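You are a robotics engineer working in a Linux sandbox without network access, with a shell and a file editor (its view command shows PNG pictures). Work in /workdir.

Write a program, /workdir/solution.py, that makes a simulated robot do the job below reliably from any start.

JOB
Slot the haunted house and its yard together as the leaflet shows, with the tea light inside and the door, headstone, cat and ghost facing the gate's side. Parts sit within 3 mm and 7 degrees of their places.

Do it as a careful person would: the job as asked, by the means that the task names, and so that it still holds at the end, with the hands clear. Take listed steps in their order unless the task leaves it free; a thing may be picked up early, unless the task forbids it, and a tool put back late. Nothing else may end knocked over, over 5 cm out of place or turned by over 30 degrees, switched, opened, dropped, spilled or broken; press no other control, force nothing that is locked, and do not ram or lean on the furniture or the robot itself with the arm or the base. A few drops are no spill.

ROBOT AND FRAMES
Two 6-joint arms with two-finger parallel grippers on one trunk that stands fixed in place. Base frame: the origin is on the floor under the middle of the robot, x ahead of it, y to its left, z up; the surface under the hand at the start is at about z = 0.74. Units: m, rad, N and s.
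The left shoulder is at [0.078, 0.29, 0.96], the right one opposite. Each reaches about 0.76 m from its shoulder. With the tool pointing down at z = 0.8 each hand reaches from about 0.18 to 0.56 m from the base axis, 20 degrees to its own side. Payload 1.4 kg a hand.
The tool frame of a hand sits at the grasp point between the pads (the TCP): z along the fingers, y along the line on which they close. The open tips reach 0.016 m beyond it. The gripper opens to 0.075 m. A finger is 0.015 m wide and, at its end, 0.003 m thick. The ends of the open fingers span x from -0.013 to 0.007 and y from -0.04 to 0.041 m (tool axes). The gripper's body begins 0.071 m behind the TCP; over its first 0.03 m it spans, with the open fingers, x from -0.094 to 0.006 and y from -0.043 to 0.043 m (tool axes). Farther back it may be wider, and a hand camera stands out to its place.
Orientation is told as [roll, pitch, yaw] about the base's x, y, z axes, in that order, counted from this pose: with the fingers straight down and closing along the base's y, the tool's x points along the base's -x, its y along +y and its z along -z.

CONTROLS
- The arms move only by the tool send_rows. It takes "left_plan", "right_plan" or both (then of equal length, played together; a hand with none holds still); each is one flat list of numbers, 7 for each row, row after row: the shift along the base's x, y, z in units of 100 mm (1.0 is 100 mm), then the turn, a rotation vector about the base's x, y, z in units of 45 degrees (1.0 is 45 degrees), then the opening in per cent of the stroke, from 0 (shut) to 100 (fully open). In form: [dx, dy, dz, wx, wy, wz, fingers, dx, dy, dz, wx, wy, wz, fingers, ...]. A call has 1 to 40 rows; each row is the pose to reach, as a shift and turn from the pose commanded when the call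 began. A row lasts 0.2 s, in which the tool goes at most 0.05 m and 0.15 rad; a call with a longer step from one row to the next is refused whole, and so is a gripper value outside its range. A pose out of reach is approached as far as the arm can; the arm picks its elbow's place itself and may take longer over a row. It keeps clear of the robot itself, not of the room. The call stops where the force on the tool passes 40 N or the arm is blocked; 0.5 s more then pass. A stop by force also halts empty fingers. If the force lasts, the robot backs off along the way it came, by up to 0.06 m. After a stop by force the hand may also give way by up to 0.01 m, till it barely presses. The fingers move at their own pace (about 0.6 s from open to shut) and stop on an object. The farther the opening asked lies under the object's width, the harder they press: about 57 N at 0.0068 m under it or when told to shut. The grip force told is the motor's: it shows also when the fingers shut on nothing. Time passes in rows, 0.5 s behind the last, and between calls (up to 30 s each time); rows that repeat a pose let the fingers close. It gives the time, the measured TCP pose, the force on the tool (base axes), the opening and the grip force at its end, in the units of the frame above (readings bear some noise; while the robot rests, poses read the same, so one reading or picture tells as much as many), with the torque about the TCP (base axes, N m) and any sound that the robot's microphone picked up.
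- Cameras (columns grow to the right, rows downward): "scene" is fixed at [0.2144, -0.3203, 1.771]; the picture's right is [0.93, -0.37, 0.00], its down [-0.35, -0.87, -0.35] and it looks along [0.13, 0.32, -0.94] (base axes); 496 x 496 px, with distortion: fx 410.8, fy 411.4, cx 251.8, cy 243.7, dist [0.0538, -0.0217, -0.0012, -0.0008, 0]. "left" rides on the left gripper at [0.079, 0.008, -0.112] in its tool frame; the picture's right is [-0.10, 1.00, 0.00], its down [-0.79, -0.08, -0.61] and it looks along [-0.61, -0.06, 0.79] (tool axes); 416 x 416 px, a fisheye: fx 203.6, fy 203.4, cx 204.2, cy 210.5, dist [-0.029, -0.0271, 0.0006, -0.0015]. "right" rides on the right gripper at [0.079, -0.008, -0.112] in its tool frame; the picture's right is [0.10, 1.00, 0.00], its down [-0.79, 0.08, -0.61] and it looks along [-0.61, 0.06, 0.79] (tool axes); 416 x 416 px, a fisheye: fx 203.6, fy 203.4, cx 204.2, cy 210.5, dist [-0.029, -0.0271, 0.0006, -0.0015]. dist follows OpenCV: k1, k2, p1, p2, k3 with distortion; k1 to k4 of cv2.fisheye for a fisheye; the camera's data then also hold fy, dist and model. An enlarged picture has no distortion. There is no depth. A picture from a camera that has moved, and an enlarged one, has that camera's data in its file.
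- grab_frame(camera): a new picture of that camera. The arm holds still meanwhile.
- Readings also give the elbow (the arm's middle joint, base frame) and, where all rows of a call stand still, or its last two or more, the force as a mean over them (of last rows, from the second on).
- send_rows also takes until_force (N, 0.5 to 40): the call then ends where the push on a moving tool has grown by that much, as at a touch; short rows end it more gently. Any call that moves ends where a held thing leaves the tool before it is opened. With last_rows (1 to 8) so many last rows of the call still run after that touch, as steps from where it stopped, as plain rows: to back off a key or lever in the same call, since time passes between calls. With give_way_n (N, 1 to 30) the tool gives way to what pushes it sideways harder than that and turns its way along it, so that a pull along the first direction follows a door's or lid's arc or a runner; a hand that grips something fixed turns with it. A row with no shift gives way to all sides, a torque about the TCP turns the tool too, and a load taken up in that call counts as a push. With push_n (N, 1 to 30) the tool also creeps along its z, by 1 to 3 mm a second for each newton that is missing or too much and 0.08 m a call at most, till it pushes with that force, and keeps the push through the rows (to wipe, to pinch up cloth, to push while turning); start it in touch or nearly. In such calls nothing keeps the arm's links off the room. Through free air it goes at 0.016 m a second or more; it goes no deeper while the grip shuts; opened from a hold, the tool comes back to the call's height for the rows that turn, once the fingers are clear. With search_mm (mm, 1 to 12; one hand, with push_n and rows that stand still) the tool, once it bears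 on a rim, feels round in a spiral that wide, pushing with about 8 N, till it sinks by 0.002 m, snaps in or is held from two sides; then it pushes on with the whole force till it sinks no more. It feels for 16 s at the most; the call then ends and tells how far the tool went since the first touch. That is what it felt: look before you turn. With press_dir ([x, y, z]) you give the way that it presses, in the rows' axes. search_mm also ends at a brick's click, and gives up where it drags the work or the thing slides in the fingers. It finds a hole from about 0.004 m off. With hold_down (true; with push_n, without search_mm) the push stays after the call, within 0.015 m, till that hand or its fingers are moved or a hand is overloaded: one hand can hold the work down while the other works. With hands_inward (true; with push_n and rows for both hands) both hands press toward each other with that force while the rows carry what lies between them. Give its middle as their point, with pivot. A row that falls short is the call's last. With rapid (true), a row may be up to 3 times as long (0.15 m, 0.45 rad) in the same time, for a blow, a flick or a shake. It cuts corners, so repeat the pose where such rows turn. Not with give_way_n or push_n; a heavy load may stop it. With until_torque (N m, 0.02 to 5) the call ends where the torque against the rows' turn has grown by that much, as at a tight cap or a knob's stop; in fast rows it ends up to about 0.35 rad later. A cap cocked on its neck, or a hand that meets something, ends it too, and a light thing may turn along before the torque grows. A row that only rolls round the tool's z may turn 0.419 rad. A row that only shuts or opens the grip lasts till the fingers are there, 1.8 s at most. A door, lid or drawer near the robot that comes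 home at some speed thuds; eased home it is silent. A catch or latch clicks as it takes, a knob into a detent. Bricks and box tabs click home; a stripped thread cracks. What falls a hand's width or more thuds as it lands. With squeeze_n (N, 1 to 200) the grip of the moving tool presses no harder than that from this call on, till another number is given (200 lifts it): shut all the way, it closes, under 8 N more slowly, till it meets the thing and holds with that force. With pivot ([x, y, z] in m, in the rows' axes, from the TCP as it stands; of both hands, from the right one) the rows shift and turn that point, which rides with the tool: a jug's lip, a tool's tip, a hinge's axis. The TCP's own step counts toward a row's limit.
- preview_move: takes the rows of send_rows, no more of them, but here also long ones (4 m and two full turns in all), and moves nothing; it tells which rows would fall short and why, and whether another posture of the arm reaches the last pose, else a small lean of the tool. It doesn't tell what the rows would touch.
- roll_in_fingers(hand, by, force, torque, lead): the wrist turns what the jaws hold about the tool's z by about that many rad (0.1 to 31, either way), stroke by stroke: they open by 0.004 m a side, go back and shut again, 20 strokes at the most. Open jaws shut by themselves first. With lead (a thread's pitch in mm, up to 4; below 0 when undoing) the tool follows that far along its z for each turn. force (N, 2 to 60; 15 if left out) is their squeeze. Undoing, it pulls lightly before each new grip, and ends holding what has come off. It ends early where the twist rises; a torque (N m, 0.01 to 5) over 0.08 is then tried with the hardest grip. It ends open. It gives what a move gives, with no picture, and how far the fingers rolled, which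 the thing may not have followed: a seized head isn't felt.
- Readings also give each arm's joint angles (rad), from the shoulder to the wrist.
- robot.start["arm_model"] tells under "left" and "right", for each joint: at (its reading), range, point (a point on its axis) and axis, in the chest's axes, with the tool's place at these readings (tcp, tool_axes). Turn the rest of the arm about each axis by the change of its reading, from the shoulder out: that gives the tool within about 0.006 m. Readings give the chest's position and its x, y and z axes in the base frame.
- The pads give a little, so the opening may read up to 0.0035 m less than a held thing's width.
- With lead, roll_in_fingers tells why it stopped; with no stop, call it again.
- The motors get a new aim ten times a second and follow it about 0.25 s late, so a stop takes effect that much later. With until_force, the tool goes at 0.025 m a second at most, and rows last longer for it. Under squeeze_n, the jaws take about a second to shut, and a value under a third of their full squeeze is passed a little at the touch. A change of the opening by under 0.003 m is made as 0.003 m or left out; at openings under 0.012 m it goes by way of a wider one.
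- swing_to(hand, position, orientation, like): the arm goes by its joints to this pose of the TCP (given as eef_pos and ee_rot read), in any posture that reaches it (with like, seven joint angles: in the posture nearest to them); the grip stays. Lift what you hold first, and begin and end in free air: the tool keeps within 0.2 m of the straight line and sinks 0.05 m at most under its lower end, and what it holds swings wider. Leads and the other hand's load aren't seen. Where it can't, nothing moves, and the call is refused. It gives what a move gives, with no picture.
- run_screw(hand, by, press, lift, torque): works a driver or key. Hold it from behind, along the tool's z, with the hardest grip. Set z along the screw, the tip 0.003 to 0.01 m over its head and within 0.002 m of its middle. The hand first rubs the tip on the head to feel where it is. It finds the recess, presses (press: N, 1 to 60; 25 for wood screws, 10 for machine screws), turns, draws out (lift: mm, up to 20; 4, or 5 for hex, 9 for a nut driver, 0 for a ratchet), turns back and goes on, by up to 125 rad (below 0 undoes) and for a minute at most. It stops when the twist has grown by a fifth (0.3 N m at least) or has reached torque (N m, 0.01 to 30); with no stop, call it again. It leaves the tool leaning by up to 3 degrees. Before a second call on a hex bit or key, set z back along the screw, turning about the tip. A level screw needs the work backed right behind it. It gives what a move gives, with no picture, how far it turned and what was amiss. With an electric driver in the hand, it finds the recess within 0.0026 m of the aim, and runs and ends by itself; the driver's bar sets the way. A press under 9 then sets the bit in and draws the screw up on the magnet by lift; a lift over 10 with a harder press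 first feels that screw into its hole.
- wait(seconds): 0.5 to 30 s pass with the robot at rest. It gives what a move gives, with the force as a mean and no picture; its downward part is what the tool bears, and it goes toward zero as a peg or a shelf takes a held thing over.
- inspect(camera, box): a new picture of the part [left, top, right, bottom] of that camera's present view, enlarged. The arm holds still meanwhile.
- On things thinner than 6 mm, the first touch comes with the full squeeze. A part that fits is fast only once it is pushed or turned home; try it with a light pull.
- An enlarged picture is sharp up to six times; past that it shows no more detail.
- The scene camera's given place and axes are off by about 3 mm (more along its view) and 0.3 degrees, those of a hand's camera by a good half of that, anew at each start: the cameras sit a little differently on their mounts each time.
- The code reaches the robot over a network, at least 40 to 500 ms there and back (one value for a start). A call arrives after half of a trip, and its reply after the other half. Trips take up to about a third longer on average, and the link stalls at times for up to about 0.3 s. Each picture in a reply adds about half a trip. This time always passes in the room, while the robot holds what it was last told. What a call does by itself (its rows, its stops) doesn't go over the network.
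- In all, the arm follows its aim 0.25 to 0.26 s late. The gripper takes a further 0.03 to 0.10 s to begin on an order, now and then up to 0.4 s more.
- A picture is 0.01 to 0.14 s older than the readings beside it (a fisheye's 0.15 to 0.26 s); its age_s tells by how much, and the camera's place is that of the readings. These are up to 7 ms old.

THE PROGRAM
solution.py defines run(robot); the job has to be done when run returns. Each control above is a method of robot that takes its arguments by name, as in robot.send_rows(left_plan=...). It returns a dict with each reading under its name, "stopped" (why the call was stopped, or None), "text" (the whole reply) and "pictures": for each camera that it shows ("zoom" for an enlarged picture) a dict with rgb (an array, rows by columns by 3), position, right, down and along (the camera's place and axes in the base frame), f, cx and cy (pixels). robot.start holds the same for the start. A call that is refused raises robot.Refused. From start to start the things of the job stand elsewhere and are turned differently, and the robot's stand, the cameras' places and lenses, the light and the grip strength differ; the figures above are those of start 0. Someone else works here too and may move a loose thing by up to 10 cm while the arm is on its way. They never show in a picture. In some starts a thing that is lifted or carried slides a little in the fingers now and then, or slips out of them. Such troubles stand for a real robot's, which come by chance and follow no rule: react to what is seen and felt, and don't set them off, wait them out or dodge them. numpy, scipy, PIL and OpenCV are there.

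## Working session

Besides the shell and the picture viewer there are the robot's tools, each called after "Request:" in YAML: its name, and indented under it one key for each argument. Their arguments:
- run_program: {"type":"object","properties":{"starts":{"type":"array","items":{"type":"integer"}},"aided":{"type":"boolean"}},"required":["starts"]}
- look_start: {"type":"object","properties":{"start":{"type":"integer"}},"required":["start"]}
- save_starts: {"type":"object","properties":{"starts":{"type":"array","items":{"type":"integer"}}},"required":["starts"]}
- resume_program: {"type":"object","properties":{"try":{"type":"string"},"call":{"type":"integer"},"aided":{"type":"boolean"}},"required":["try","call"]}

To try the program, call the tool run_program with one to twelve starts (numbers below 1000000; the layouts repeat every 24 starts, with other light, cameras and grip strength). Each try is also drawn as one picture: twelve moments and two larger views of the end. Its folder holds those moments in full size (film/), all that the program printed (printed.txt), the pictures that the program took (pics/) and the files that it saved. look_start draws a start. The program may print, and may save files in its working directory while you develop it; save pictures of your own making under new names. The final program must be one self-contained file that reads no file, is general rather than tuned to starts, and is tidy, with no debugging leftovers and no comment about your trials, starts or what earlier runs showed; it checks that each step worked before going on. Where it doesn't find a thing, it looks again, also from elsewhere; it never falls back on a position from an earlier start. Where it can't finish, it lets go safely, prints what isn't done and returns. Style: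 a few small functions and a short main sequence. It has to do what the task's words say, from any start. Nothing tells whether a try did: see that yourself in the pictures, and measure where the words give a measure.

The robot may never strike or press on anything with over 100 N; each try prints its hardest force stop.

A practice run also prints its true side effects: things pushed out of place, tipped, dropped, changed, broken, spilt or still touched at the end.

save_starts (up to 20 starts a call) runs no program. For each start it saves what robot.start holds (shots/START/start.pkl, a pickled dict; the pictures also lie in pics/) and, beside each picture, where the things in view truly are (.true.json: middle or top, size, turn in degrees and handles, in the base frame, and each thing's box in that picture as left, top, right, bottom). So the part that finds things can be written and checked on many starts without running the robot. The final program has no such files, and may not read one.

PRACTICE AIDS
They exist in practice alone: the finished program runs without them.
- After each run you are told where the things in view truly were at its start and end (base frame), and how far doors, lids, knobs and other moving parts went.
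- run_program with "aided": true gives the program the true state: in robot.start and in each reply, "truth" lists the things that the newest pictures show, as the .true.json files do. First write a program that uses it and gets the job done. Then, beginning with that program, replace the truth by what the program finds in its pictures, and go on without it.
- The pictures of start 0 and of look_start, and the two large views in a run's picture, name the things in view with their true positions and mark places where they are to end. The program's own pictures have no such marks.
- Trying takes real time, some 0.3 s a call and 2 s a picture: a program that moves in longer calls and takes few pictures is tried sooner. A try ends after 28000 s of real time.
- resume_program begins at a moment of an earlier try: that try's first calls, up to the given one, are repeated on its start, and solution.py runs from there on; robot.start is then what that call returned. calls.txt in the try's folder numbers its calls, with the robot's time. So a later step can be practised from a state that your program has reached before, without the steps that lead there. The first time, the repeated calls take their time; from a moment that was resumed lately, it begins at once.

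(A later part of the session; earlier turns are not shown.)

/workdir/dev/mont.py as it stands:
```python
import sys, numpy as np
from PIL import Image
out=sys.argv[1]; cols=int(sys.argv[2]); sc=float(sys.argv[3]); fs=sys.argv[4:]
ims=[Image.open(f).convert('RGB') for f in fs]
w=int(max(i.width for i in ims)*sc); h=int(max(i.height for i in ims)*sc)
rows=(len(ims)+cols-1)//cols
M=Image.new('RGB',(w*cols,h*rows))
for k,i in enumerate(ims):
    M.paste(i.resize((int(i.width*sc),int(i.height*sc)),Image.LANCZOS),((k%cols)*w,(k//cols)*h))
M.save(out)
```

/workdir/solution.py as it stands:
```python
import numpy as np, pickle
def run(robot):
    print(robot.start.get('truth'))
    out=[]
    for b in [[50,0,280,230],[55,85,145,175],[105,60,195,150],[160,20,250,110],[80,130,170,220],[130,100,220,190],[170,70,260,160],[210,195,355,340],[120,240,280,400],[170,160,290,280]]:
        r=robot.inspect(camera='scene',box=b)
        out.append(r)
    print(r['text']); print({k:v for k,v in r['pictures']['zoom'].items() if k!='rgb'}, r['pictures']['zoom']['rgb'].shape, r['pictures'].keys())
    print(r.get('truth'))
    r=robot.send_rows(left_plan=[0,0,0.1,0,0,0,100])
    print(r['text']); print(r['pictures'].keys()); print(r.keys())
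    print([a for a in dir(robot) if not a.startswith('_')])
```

View /workdir/dev/a.png

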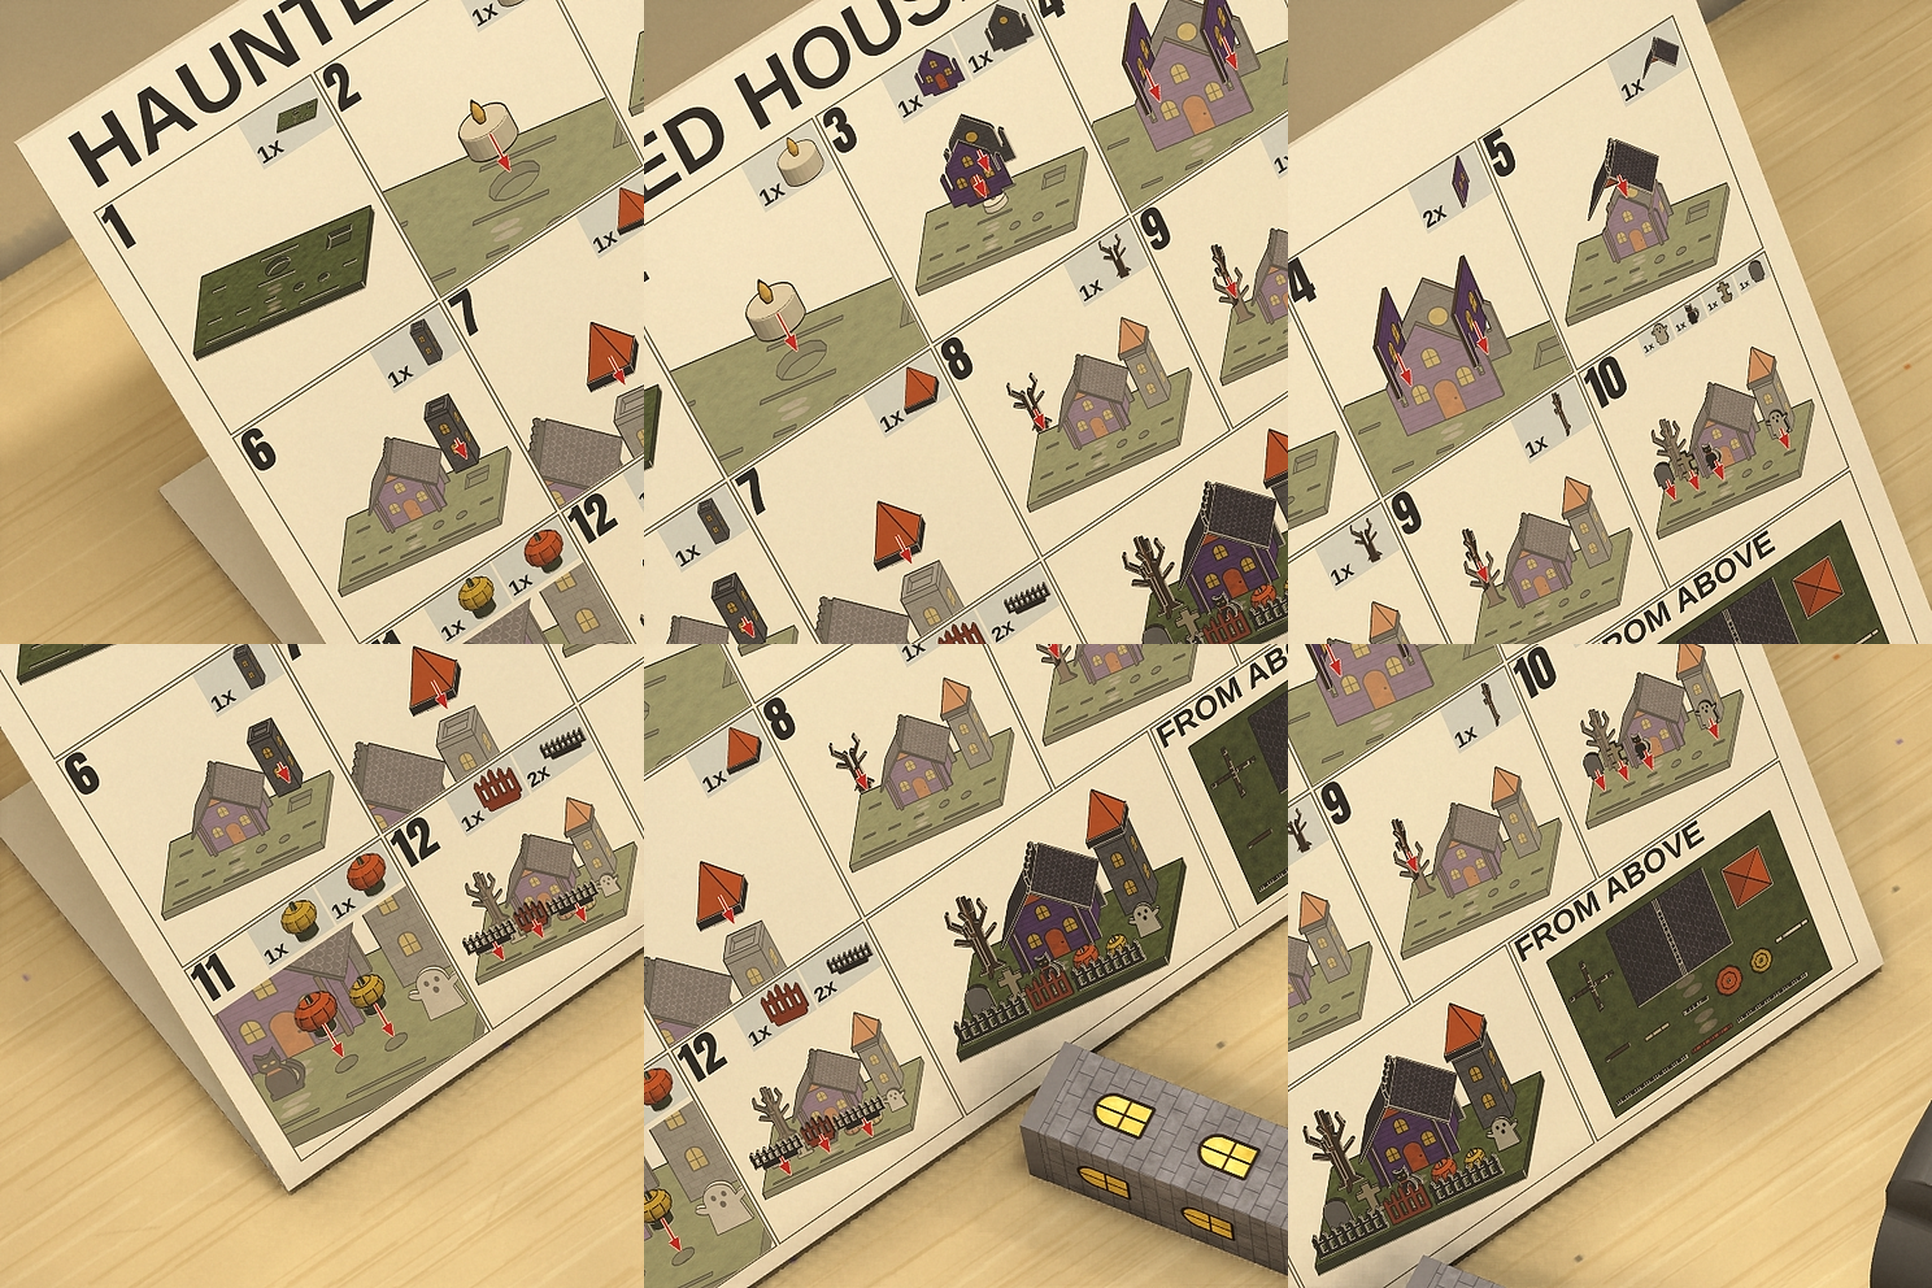

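View /workdir/dev/b.png

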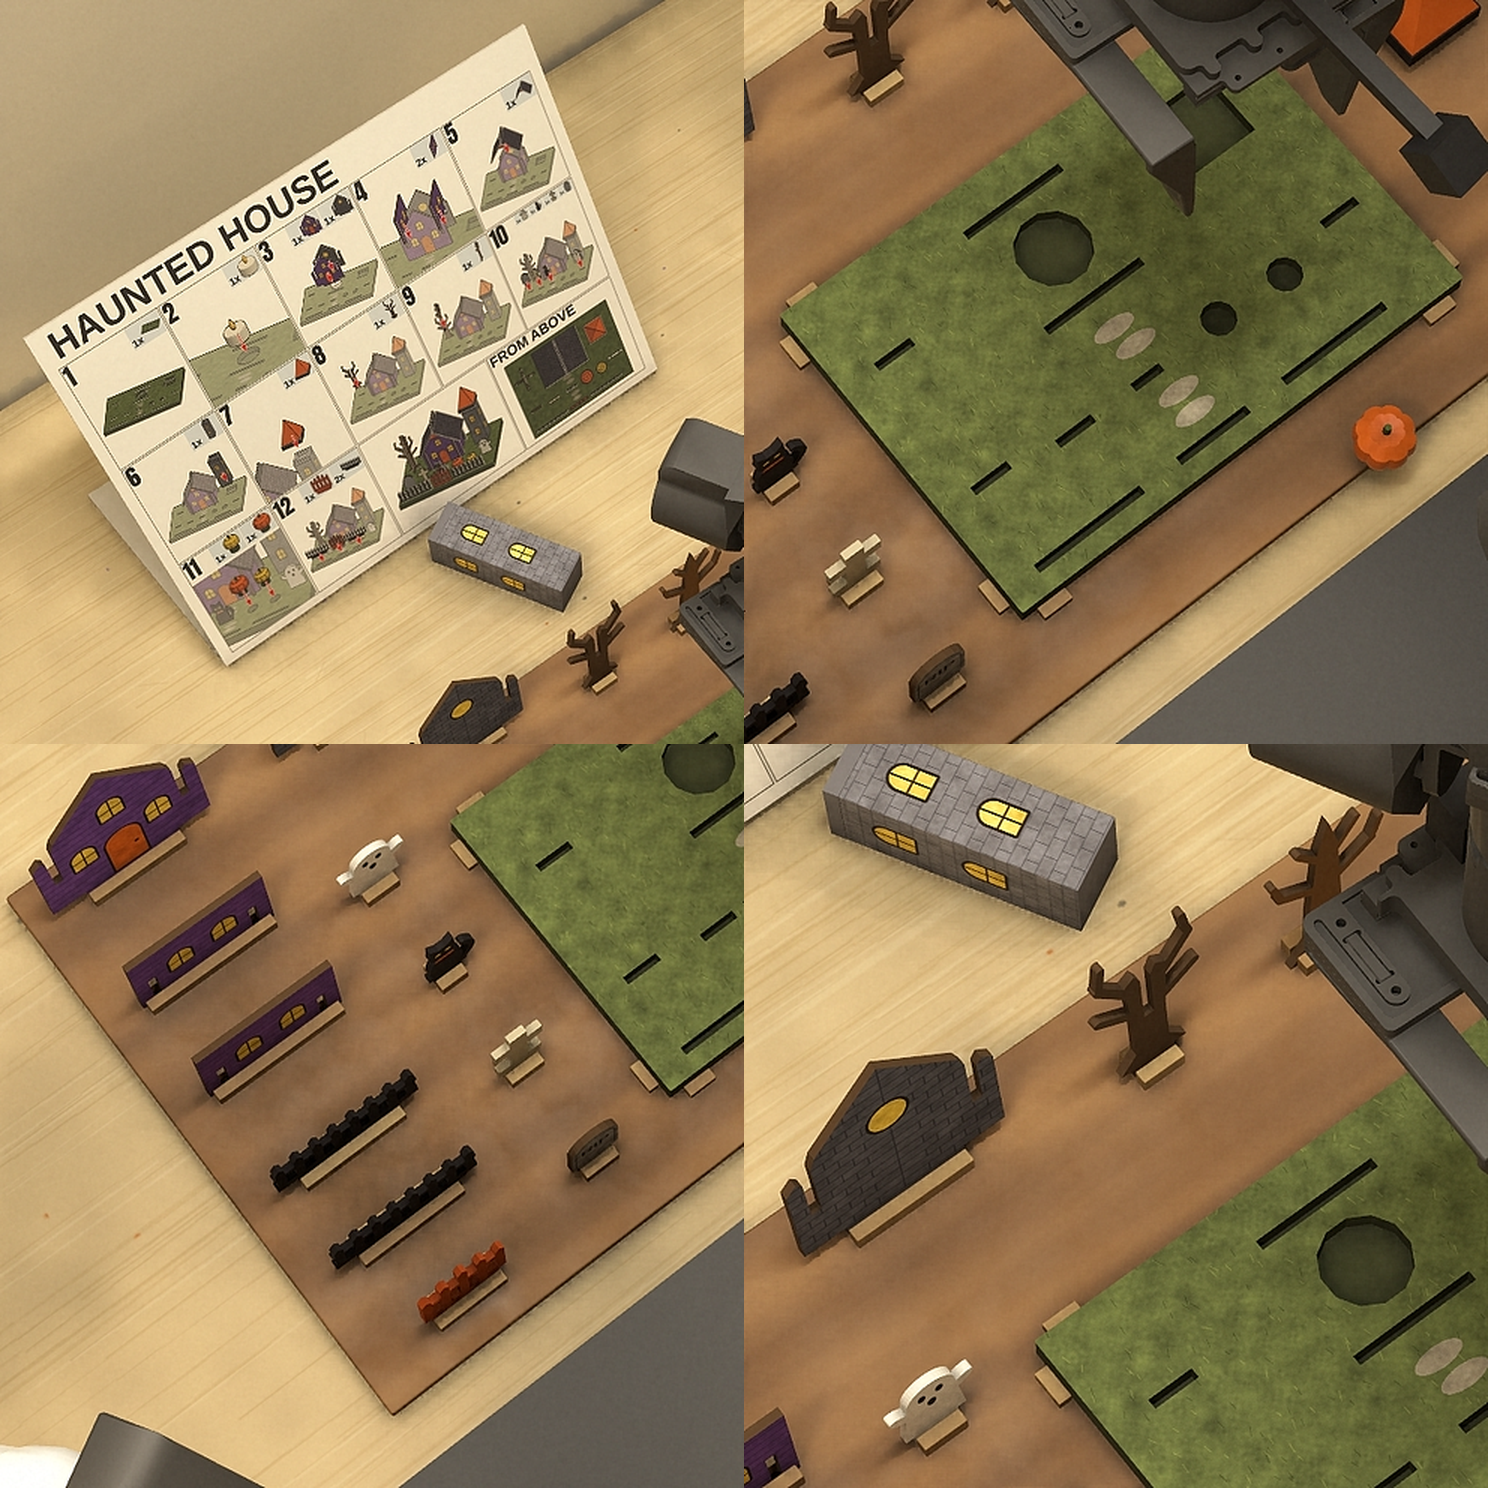

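```bash
cd /workdir; cat > dev/k1.py <<'E'
import pickle, numpy as np
from scipy.spatial.transform import Rotation as Rot
np.set_printoptions(precision=4,suppress=True,linewidth=160)
def zero(m,q0):
    P=np.array(m['point']);A=np.array(m['axis']);q=np.array(m['at'])
    T=np.eye(4);T[:3,:3]=np.array(m['tool_axes']).T;T[:3,3]=m['tcp']
    P=P.copy();A=A.copy()
    for j in range(7):
        if j==2: continue
        R=Rot.from_rotvec(A[j]/np.linalg.norm(A[j])*(q0[j]-q[j])).as_matrix()
        for k in range(j+1,7):
            P[k]=R@(P[k]-P[j])+P[j];A[k]=R@A[k]
        T[:3,3]=R@(T[:3,3]-P[j])+P[j];T[:3,:3]=R@T[:3,:3]
    return P,A,T
q0=[0,0,0,np.pi/2,np.pi/2,np.pi/2,0]
for i in [0,1,5,9]:
    s=pickle.load(open(f'shots/{i}/start.pkl','rb'))
    for h in ['left','right']:
        P,A,T=zero(s['arm_model'][h],q0)
        print(i,h,P.ravel(),T[:3,3],T[:3,:3].ravel())
        if i==0: print(A)
        print('   ',np.array(s['arm_model'][h]['at'])-s[h+'_joint angles'], np.array(s['arm_model'][h]['tcp'])+s['chest position']-s[h+'_eef_pos'])
        p=s['pictures'][h]; Rc=np.array([p['right'],p['down'],p['along']]).T
        Rt=Rot.from_euler('xyz',s[h+'_ee_rot']).as_matrix()@np.diag([-1,1,-1])
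        print('   cam',Rt.T@(p['position']-s[h+'_eef_pos']),(Rt.T@Rc).T.ravel(),p['f'],p['cx'],p['cy'],p['dist'])
E
python3 dev/k1.py; cat shots/0/pics/000_left.true.json | head -c 600
```

```text
0 left [ 0.06    0.3    -0.0409  0.08    0.3     0.      0.08    0.3     0.      0.08    0.3     0.264   0.325   0.3     0.324   0.3645  0.3001  0.2501  0.325
  0.3     0.2147] [0.281  0.3    0.0837] [-1.     -0.0001  0.     -0.0001  1.      0.     -0.0001  0.     -1.    ]
[[ 0.      0.     -1.    ]
 [-0.      1.      0.    ]
 [ 0.      0.      0.    ]
 [-0.      1.      0.    ]
 [-0.      1.      0.    ]
 [ 1.      0.      0.0001]
 [-0.     -0.      1.    ]]
    [-0.0004  0.0005  0.     -0.0002 -0.0005 -0.0013  0.0002] [0.0001 0.0002 0.    ]
   cam [ 0.0786  0.0078 -0.1122] [-0.0957  0.9954 -0.0005 -0.7872 -0.076  -0.6119 -0.6091 -0.0581  0.7909] 203.6 204.2 210.5 [-0.029  -0.0271  0.0006 -0.0015]
0 right [ 0.06   -0.3    -0.0409  0.08   -0.3     0.      0.08   -0.3     0.      0.08   -0.3     0.264   0.325  -0.2999  0.324   0.3645 -0.3     0.25    0.325
 -0.3     0.2147] [ 0.281  -0.3     0.0837] [-1.     -0.0001 -0.0002 -0.      1.     -0.0001  0.0002 -0.0001 -1.    ]
[[ 0.      0.      1.    ]
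 [-0.0001  1.      0.    ]
 [ 0.      0.      0.    ]
 [-0.0001  1.      0.    ]
 [-0.0001  1.      0.    ]
 [-1.     -0.0001  0.0002]
 [-0.0002 -0.0001 -1.    ]]
    [ 0.0006 -0.0001  0.     -0.0007 -0.0004  0.0006 -0.0009] [-0.0001  0.0001 -0.    ]
   cam [ 0.0788 -0.0071 -0.112 ] [ 0.0971  0.9953 -0.0016 -0.7882  0.0759 -0.6106 -0.6076  0.0605  0.7919] 203.6 204.2 210.5 [-0.029  -0.0271  0.0006 -0.0015]
1 left [ 0.06    0.3    -0.0409  0.08    0.3     0.      0.08    0.3     0.      0.08    0.3     0.264   0.325   0.3     0.324   0.3645  0.3     0.2501  0.325
  0.3001  0.2147] [0.281  0.3    0.0837] [-1.      0.      0.0001 -0.      1.      0.     -0.0001 -0.     -1.    ]
    [ 0.0009 -0.0001  0.      0.0005  0.0006  0.0001  0.0004] [0.0001 0.     0.0001]
   cam [ 0.0789  0.0076 -0.1122] [-0.0967  0.9954 -0.0001 -0.7875 -0.0766 -0.6115 -0.6086 -0.0591  0.7912] 203.6 204.2 210.5 [-0.029  -0.0271  0.0006 -0.0015]
1 right [ 0.06   -0.3    -0.0409  0.0801 -0.3     0.      0.0801 -0.3     0.      0.08   -0.3     0.264   0.325  -0.3     0.3239  0.3645 -0.3     0.25    0.3251
 -0.3     0.2146] [ 0.2811 -0.3001  0.0837] [-1.     -0.0001  0.0001 -0.      1.      0.0001 -0.0001 -0.     -1.0001]
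    [-0.0011 -0.0001  0.      0.0003  0.0001 -0.     -0.0001] [ 0.     -0.0001  0.    ]
   cam [ 0.0783 -0.0074 -0.1121] [ 0.098   0.9951 -0.0005 -0.7876  0.0773 -0.6114 -0.6084  0.0603  0.7913] 203.6 204.2 210.5 [-0.029  -0.0271  0.0006 -0.0015]
5 left [ 0.06    0.3    -0.0409  0.08    0.3     0.      0.08    0.3     0.      0.0801  0.3     0.264   0.325   0.3     0.324   0.3645  0.3     0.2499  0.325
  0.3     0.2147] [0.281  0.3    0.0837] [-1.      0.0001 -0.0001  0.0001  1.      0.0001  0.      0.     -1.    ]
    [-0.0005  0.0006  0.     -0.001   0.0006 -0.0001  0.0007] [-0.0001 -0.0001  0.0001]
   cam [ 0.0793  0.0078 -0.1118] [-0.098   0.9951  0.     -0.7869 -0.0774 -0.6122 -0.6093 -0.06    0.7906] 203.6 204.2 210.5 [-0.029  -0.0271  0.0006 -0.0015]
5 right [ 0.06   -0.3    -0.0409  0.08   -0.3     0.      0.08   -0.3     0.      0.08   -0.3     0.264   0.325  -0.3     0.324   0.3645 -0.3     0.25    0.325
 -0.3001  0.2148] [ 0.281  -0.3     0.0837] [-1.      0.0001  0.0001  0.0001  1.      0.0001 -0.      0.     -1.    ]
    [-0.0011 -0.001   0.     -0.0005 -0.0005  0.0005  0.0003] [-0.0001 -0.0001  0.0002]
   cam [ 0.0793 -0.0084 -0.1122] [ 0.097   0.9953 -0.0002 -0.7868  0.0766 -0.6123 -0.6095  0.0595  0.7906] 203.6 204.2 210.5 [-0.029  -0.0271  0.0006 -0.0015]
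9 left [ 0.06    0.3    -0.0409  0.08    0.3     0.      0.08    0.3     0.      0.0801  0.3     0.264   0.325   0.3     0.324   0.3645  0.3     0.25    0.3249
  0.3     0.2147] [0.2809 0.3    0.0837] [-1.     -0.0001 -0.0001 -0.      1.      0.     -0.      0.     -1.    ]
    [ 0.0002 -0.0001  0.     -0.0009  0.0002  0.0007 -0.0002] [ 0.0001 -0.0001  0.0003]
   cam [ 0.0792  0.0078 -0.1123] [-0.0948  0.9955  0.002  -0.788  -0.0739 -0.6112 -0.6083 -0.0596  0.7914] 203.6 204.2 210.5 [-0.029  -0.0271  0.0006 -0.0015]
9 right [ 0.06   -0.3    -0.0409  0.08   -0.2999 -0.      0.08   -0.2999 -0.      0.08   -0.3     0.264   0.325  -0.3     0.324   0.3645 -0.3     0.25    0.325
 -0.3     0.2148] [ 0.281  -0.3     0.0837] [-1.      0.      0.      0.0001  1.     -0.0001  0.     -0.0001 -1.    ]
    [ 0.0004  0.0005  0.     -0.0002 -0.0004  0.0001  0.0003] [ 0.0001 -0.0001 -0.    ]
   cam [ 0.079  -0.0085 -0.1118] [ 0.0986  0.9951  0.     -0.7875  0.078  -0.6114 -0.6084  0.0602  0.7914] 203.6 204.2 210.5 [-0.029  -0.0271  0.0006 -0.0015]
{"time_s": 0.0, "things": [{"name": "door wall", "centre": [0.518, 0.203, 0.802], "size": [0.096, 0.004, 0.109], "yaw": -90.0, "tilt": 3, "foot_top_z": [0.748, 0.857], "box": [228, 201, 260, 237]}, {"name": "stone gable wall", "centre": [0.518, 0.065, 0.802], "size": [0.096, 0.004, 0.109], "yaw": -90.0, "tilt": 3, "foot_top_z": [0.748, 0.857], "box": [166, 205, 210, 242]}, {"name": "window wall", "centre": [0.45, 0.203, 0.777], "size": [0.08, 0.004, 0.058], "yaw": -90.0, "tilt": 0, "foot_top_z": [0.748, 0.806], "box": [230, 174, 272, 196]}, {"name": "window wall", "centre": [0.392, 0.203, 0.77
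```

```bash
cd /workdir; cat > dev/base.py <<'E'
import numpy as np, pickle, os, time, cv2
from scipy.spatial.transform import Rotation as Rot
np.set_printoptions(precision=4,suppress=True,linewidth=170)
DOWN=np.diag([-1.,1,-1])
def rv(v): return Rot.from_rotvec(v).as_matrix()
def lg(R): return Rot.from_matrix(R).as_rotvec()
def ori(r=0,p=0,y=0): return Rot.from_euler('xyz',[r,p,y],degrees=True).as_matrix()@DOWN
def rpy(R): return Rot.from_matrix(R@DOWN).as_euler('xyz')
def read(r,h): return np.array(r[h+'_eef_pos']), Rot.from_euler('xyz',r[h+'_ee_rot']).as_matrix()@DOWN
def fish_px(pic,X):
    R=np.array([pic['right'],pic['down'],pic['along']]); c=(np.atleast_2d(X)-pic['position'])@R.T
    if pic.get('model')=='fisheye':
        r=np.hypot(c[:,0],c[:,1]); t=np.arctan2(r,c[:,2]); k=pic['dist']
        d=t*(1+k[0]*t**2+k[1]*t**4+k[2]*t**6+k[3]*t**8)/np.maximum(r,1e-9)
        return np.c_[pic['f']*c[:,0]*d+pic['cx'],pic['fy']*c[:,1]*d+pic['cy']]
    x=c[:,0]/c[:,2];y=c[:,1]/c[:,2]
    if pic.get('model')=='radial':
        k=pic['dist'];r2=x*x+y*y;s=1+k[0]*r2+k[1]*r2*r2+k[4]*r2**3
        x,y=x*s+2*k[2]*x*y+k[3]*(r2+2*x*x),y*s+k[2]*(r2+2*y*y)+2*k[3]*x*y
    return np.c_[pic['f']*x+pic['cx'],pic.get('fy',pic['f'])*y+pic['cy']]
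LOG=[]
def keep(tag,r):
    LOG.append((tag,{k:v for k,v in r.items() if k!='text'})); return r
def dump():
    pickle.dump(LOG,open('log.pkl','wb'))
def swing(robot,h,p,R,**k):
    return robot.swing_to(hand=h,position=[float(x) for x in p],orientation=[float(x) for x in rpy(R)],**k)
def rows(dp,w,g,n=None):
    n=n or int(max(1,np.ceil(np.linalg.norm(dp)/0.04),np.ceil(np.linalg.norm(w)/0.13)))
    return [float(x) for i in range(1,n+1) for x in (*(np.array(dp)*10*i/n),*(np.array(w)/(np.pi/4)*i/n),g)]
def zoom(robot,cam,full,X,half,tag):
    u=fish_px(full,np.array(X))[0]; W=full['rgb'].shape[1]
    u=np.clip(u,half,W-half)
    return keep(tag,robot.inspect(camera=cam,box=[int(u[0]-half),int(u[1]-half),int(u[0]+half),int(u[1]+half)]))
E
cat > dev/e1.py <<'E'
def run(robot):
    print(os.getcwd(), os.listdir('.'))
    t0=time.time()
    keep('start',robot.start)
    swing(robot,'left',[0.25,0.42,1.0],ori())
    C=np.array([0.35,-0.075,0.76])
    for k,(p,R) in enumerate([([0.40,-0.075,0.90],ori(0,20,0)),([0.33,-0.075,0.86],ori(0,0,0)),([0.36,-0.03,0.88],ori(0,0,80)),([0.30,-0.09,0.87],ori(0,-15,20))]):
        try: r=keep('sw',swing(robot,'right',p,R))
        except robot.Refused as e: print('refused',e); continue
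        print(k,r['right_eef_pos'],r['right_ee_rot'],r['stopped'],time.time()-t0)
        f=keep(f'full{k}',robot.grab_frame(camera='right'))['pictures']['right']
        z=zoom(robot,'right',f,C,130,f'z{k}')
        print({a:b for a,b in z['pictures']['zoom'].items() if a!='rgb'},z['pictures']['zoom']['rgb'].shape, z['text'][-200:])
        if k==0:
            for dx in (-.04,.04):
                for dy in (-.085,0,.085):
                    zoom(robot,'right',f,C+[dx,dy,0],45,f'zz{k}')
    swing(robot,'right',[0.25,-0.42,1.0],ori())
    f=keep('scene',robot.grab_frame(camera='scene'))['pictures']['scene']
    zoom(robot,'scene',f,C,65,'zs')
    print(time.time()-t0)
    dump()
E
cat dev/base.py dev/e1.py > solution.py
```

```text
(no output)
```

Request:
run_program:
  starts: [0]

```text
start 0: the program ran to its end; ended at 13 s after 14 calls; force stops 0; side effects: none; picture: runs/004_start0/film.png
truly, at the start (base frame, m): door wall middle [0.518, 0.203, 0.802], turned -90.0 degrees; stone gable wall middle [0.518, 0.065, 0.802], turned -90.0 degrees; window wall middle [0.45, 0.203, 0.777], turned -90.0 degrees; window wall middle [0.392, 0.203, 0.777], turned -90.0 degrees; gabled roof middle [0.501, -0.323, 0.784], turned 77.0 degrees; square tower middle [0.532, -0.208, 0.804], turned -108.0 degrees; tower spire middle [0.37, -0.27, 0.779], turned -90.0 degrees; battery tea light middle [0.37, -0.35, 0.767], turned -90.0 degrees; tree trunk middle [0.502, -0.045, 0.798], turned -90.0 degrees; tree top middle [0.5, -0.13, 0.8], turned -90.0 degrees; picket fence middle [0.33, 0.203, 0.768], turned -90.0 degrees; picket fence middle [0.282, 0.203, 0.768], turned -90.0 degrees; yard gate middle [0.235, 0.203, 0.775], turned -90.0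 degrees; round headstone middle [0.25, 0.113, 0.77], turned -90.0 degrees; grave cross middle [0.31, 0.113, 0.773], turned -90.0 degrees; little ghost middle [0.43, 0.113, 0.773], turned -90.0 degrees
truly, at the end (base frame, m): door wall middle [0.518, 0.203, 0.802], turned -90.0 degrees; stone gable wall middle [0.518, 0.065, 0.802], turned -90.0 degrees; window wall middle [0.45, 0.203, 0.777], turned -90.0 degrees; window wall middle [0.392, 0.203, 0.777], turned -90.0 degrees; gabled roof middle [0.501, -0.323, 0.784], turned 77.0 degrees; square tower middle [0.532, -0.208, 0.804], turned -108.0 degrees; tower spire middle [0.37, -0.27, 0.779], turned -90.0 degrees; battery tea light middle [0.37, -0.35, 0.767], turned -90.0 degrees; tree trunk middle [0.502, -0.045, 0.798], turned -90.0 degrees; tree top middle [0.5, -0.13, 0.8], turned -90.0 degrees; picket fence middle [0.33, 0.203, 0.768], turned -90.0 degrees; picket fence middle [0.282, 0.203, 0.768], turned -90.0 degrees; yard gate middle [0.235, 0.203, 0.775], turned -90.0 degrees; round headstone middle [0.25, 0.113, 0.77], turned -90.0 degrees; grave cross middle [0.31, 0.113, 0.773], turned -90.0 degrees; little ghost middle [0.43, 0.113, 0.773], turned -90.0 degrees
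/workdir/runs/004_start0 ['.link', 'solution.py', 'printed.txt', 'pics']
refused it found no way there; nothing moved
1 [0.3307, -0.076, 0.8638] [0.006, 0.002, 0.002] None 0.8207242488861084
{'position': array([ 0.2519, -0.0838,  0.9761]), 'right': array([-0.1009,  0.9948,  0.0072]), 'down': array([0.7887, 0.0756, 0.6102]), 'along': array([ 0.6066,  0.0672, -0.7922]), 'f': 97.0, 'cx': 207.8, 'cy': 207.8, 'age_s': 0.192} (416, 416, 3) 0.48 times; it has an f, cx and cy of its own
2 [0.3607, -0.0309, 0.8822] [-0.004, -0.007, 1.388] None 2.0336875915527344
{'position': array([ 0.3533, -0.1098,  0.9933]), 'right': array([-0.9964,  0.0855, -0.0049]), 'down': array([0.0641, 0.7823, 0.6197]), 'along': array([ 0.0568,  0.6171, -0.7849]), 'f': 97.0, 'cx': 207.8, 'cy': 207.8, 'age_s': 0.187} (416, 416, 3) 0.48 times; it has an f, cx and cy of its own
3 [0.2988, -0.0882, 0.8676] [0.0, -0.248, 0.364] None 3.3668503761291504
{'position': array([ 0.2043, -0.132 ,  0.9566]), 'right': array([-0.4425,  0.8965, -0.0228]), 'down': array([0.547 , 0.29  , 0.7853]), 'along': array([ 0.7106,  0.335 , -0.6187]), 'f': 97.0, 'cx': 207.8, 'cy': 207.8, 'age_s': 0.189} (416, 416, 3) 0.48 times; it has an f, cx and cy of its own
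5.399661302566528
```

```bash
cd /workdir; ls runs/004_start0/pics runs/004_start0; python3 dev/mont.py dev/a.png 4 1.1 runs/004_start0/pics/00[1-8]*.png
```

```text
runs/004_start0:
calls.txt
film
film.png
log.pkl
pics
printed.txt
solution.py

runs/004_start0/pics:
000_left.json
000_left.png
000_right.json
000_right.png
000_scene.json
000_scene.png
004_right.json
004_right.png
005_zoom.json
005_zoom.png
008_right.json
008_right.png
009_zoom.json
009_zoom.png
011_right.json
011_right.png
012_zoom.json
012_zoom.png
015_scene.json
015_scene.png
016_zoom.json
016_zoom.png
```

View /workdir/dev/a.png

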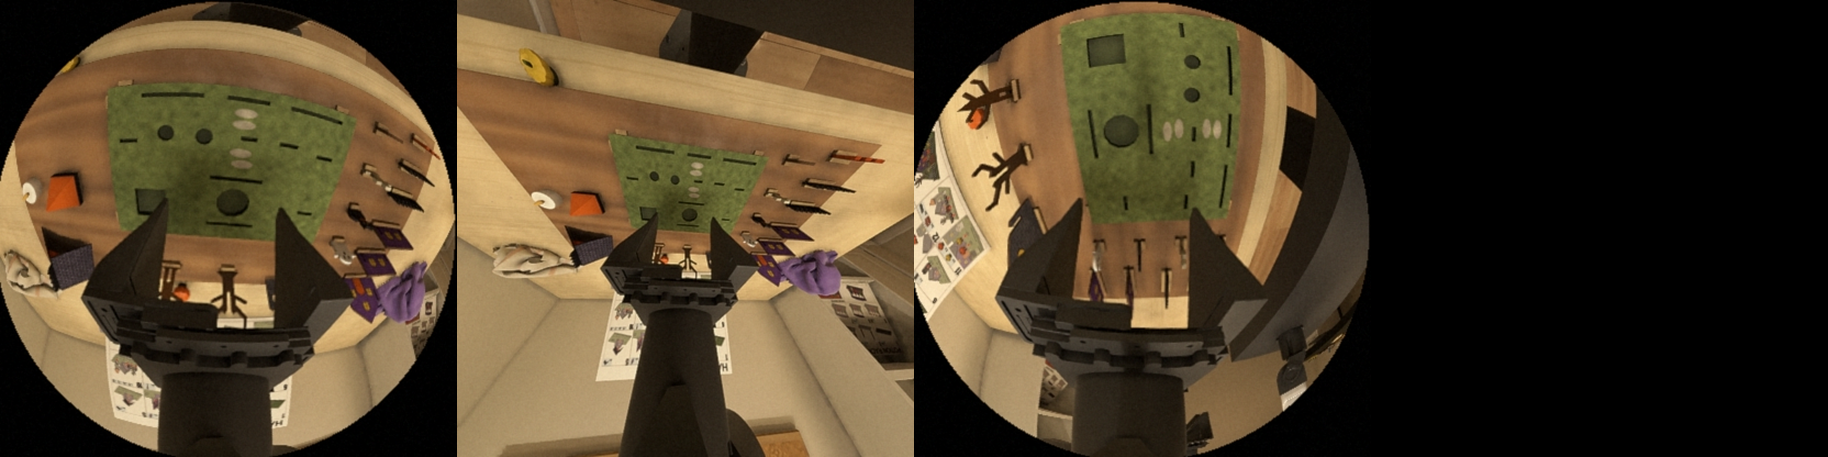

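```bash
cd /workdir; cat > dev/e2.py <<'E'
def run(robot):
    keep('start',robot.start)
    swing(robot,'left',[0.25,0.42,1.0],ori())
    C=np.array([0.35,-0.075,0.76])
    for k,(p,R) in enumerate([([0.39,-0.075,0.88],ori(0,5,0)),([0.36,-0.06,0.87],ori(0,0,85))]):
        r=keep('sw',swing(robot,'right',p,R))
        robot.wait(seconds=0.5)
        f=keep(f'full{k}',robot.grab_frame(camera='right'))['pictures']['right']
        for dx in (-.045,.045):
            for dy in (-.09,0,.09):
                z=zoom(robot,'right',f,C+[dx,dy,0],48,f'zz{k}')
                u=fish_px(f,C+[dx,dy,0])[0]
                print(u,{a:b for a,b in z['pictures']['zoom'].items() if a not in('rgb','position','right','down')})
    swing(robot,'right',[0.25,-0.42,1.0],ori())
    f=keep('scene',robot.grab_frame(camera='scene'))['pictures']['scene']
    zoom(robot,'scene',f,C,65,'zs')
    zoom(robot,'scene',f,C+[0,.065,0],42,'zs')
    zoom(robot,'scene',f,C-[0,.065,0],42,'zs')
    dump()
E
cat dev/base.py dev/e2.py > solution.py
```

```text
(no output)
```

Request:
run_program:
  starts: [0]

```text
start 0: the program ran to its end; ended at 19 s after 24 calls; force stops 0; side effects: none; picture: runs/005_start0/film.png
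truly, at the start (base frame, m): door wall middle [0.518, 0.203, 0.802], turned -90.0 degrees; stone gable wall middle [0.518, 0.065, 0.802], turned -90.0 degrees; window wall middle [0.45, 0.203, 0.777], turned -90.0 degrees; window wall middle [0.392, 0.203, 0.777], turned -90.0 degrees; gabled roof middle [0.501, -0.323, 0.784], turned 77.0 degrees; square tower middle [0.532, -0.208, 0.804], turned -108.0 degrees; tower spire middle [0.37, -0.27, 0.779], turned -90.0 degrees; battery tea light middle [0.37, -0.35, 0.767], turned -90.0 degrees; tree trunk middle [0.502, -0.045, 0.798], turned -90.0 degrees; tree top middle [0.5, -0.13, 0.8], turned -90.0 degrees; picket fence middle [0.33, 0.203, 0.768], turned -90.0 degrees; picket fence middle [0.282, 0.203, 0.768], turned -90.0 degrees; yard gate middle [0.235, 0.203, 0.775], turned -90.0 degrees; round headstone middle [0.25, 0.113, 0.77], turned -90.0 degrees; grave cross middle [0.31, 0.113, 0.773], turned -90.0 degrees; little ghost middle [0.43, 0.113, 0.773], turned -90.0 degrees
truly, at the end (base frame, m): door wall middle [0.518, 0.203, 0.802], turned -90.0 degrees; stone gable wall middle [0.518, 0.065, 0.802], turned -90.0 degrees; window wall middle [0.45, 0.203, 0.777], turned -90.0 degrees; window wall middle [0.392, 0.203, 0.777], turned -90.0 degrees; gabled roof middle [0.501, -0.323, 0.784], turned 77.0 degrees; square tower middle [0.532, -0.208, 0.804], turned -108.0 degrees; tower spire middle [0.37, -0.27, 0.779], turned -90.0 degrees; battery tea light middle [0.37, -0.35, 0.767], turned -90.0 degrees; tree trunk middle [0.502, -0.045, 0.798], turned -90.0 degrees; tree top middle [0.5, -0.13, 0.8], turned -90.0 degrees; picket fence middle [0.33, 0.203, 0.768], turned -90.0 degrees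; picket fence middle [0.282, 0.203, 0.768], turned -90.0 degrees; yard gate middle [0.235, 0.203, 0.775], turned -90.0 degrees; round headstone middle [0.25, 0.113, 0.77], turned -90.0 degrees; grave cross middle [0.31, 0.113, 0.773], turned -90.0 degrees; little ghost middle [0.43, 0.113, 0.773], turned -90.0 degrees
[136.6448  79.9312] {'along': array([ 0.5451,  0.0616, -0.8361]), 'f': 204.1, 'cx': 437.6, 'cy': 437.6, 'age_s': 0.171}
[213.6487  81.7845] {'along': array([ 0.5452,  0.0616, -0.8361]), 'f': 437.4, 'cx': 175.7, 'cy': 602.2, 'age_s': 0.178}
[287.1269  96.3993] {'along': array([ 0.5452,  0.0617, -0.8361]), 'f': 334.4, 'cx': -35.9, 'cy': 531.0, 'age_s': 0.181}
[134.515 149.037] {'along': array([ 0.5452,  0.0617, -0.8361]), 'f': 618.9, 'cx': 483.8, 'cy': 452.9, 'age_s': 0.187}
[205.4314 153.1844] {'along': array([ 0.5452,  0.0618, -0.8361]), 'f': 761.7, 'cx': 204.2, 'cy': 451.6, 'age_s': 0.187}
[274.0529 162.1372] {'along': array([ 0.5452,  0.0618, -0.836 ]), 'f': 649.4, 'cx': -69.8, 'cy': 407.8, 'age_s': 0.193}
[254.9118  60.574 ] {'along': array([-0.0159,  0.6109, -0.7915]), 'f': 194.9, 'cx': -2.1, 'cy': 417.8, 'age_s': 0.171}
[250.3258 136.374 ] {'along': array([-0.0159,  0.6109, -0.7915]), 'f': 636.0, 'cx': 20.7, 'cy': 499.4, 'age_s': 0.167}
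[242.6851 201.4955] {'along': array([-0.0159,  0.6109, -0.7916]), 'f': 802.0, 'cx': 41.2, 'cy': 250.8, 'age_s': 0.17}
[166.8646  58.486 ] {'along': array([-0.0159,  0.6109, -0.7916]), 'f': 186.4, 'cx': 399.6, 'cy': 399.6, 'age_s': 0.187}
[169.6142 135.7251] {'along': array([-0.0159,  0.6109, -0.7916]), 'f': 652.0, 'cx': 353.6, 'cy': 504.6, 'age_s': 0.177}
[174.8679 201.7921] {'along': array([-0.016 ,  0.6108, -0.7916]), 'f': 812.5, 'cx': 341.8, 'cy': 250.9, 'age_s': 0.19}
```

```bash
cd /workdir; python3 dev/mont.py dev/a.png 4 1.0 $(ls runs/005_start0/pics/*zoom.png)
```

```text
(no output)
```

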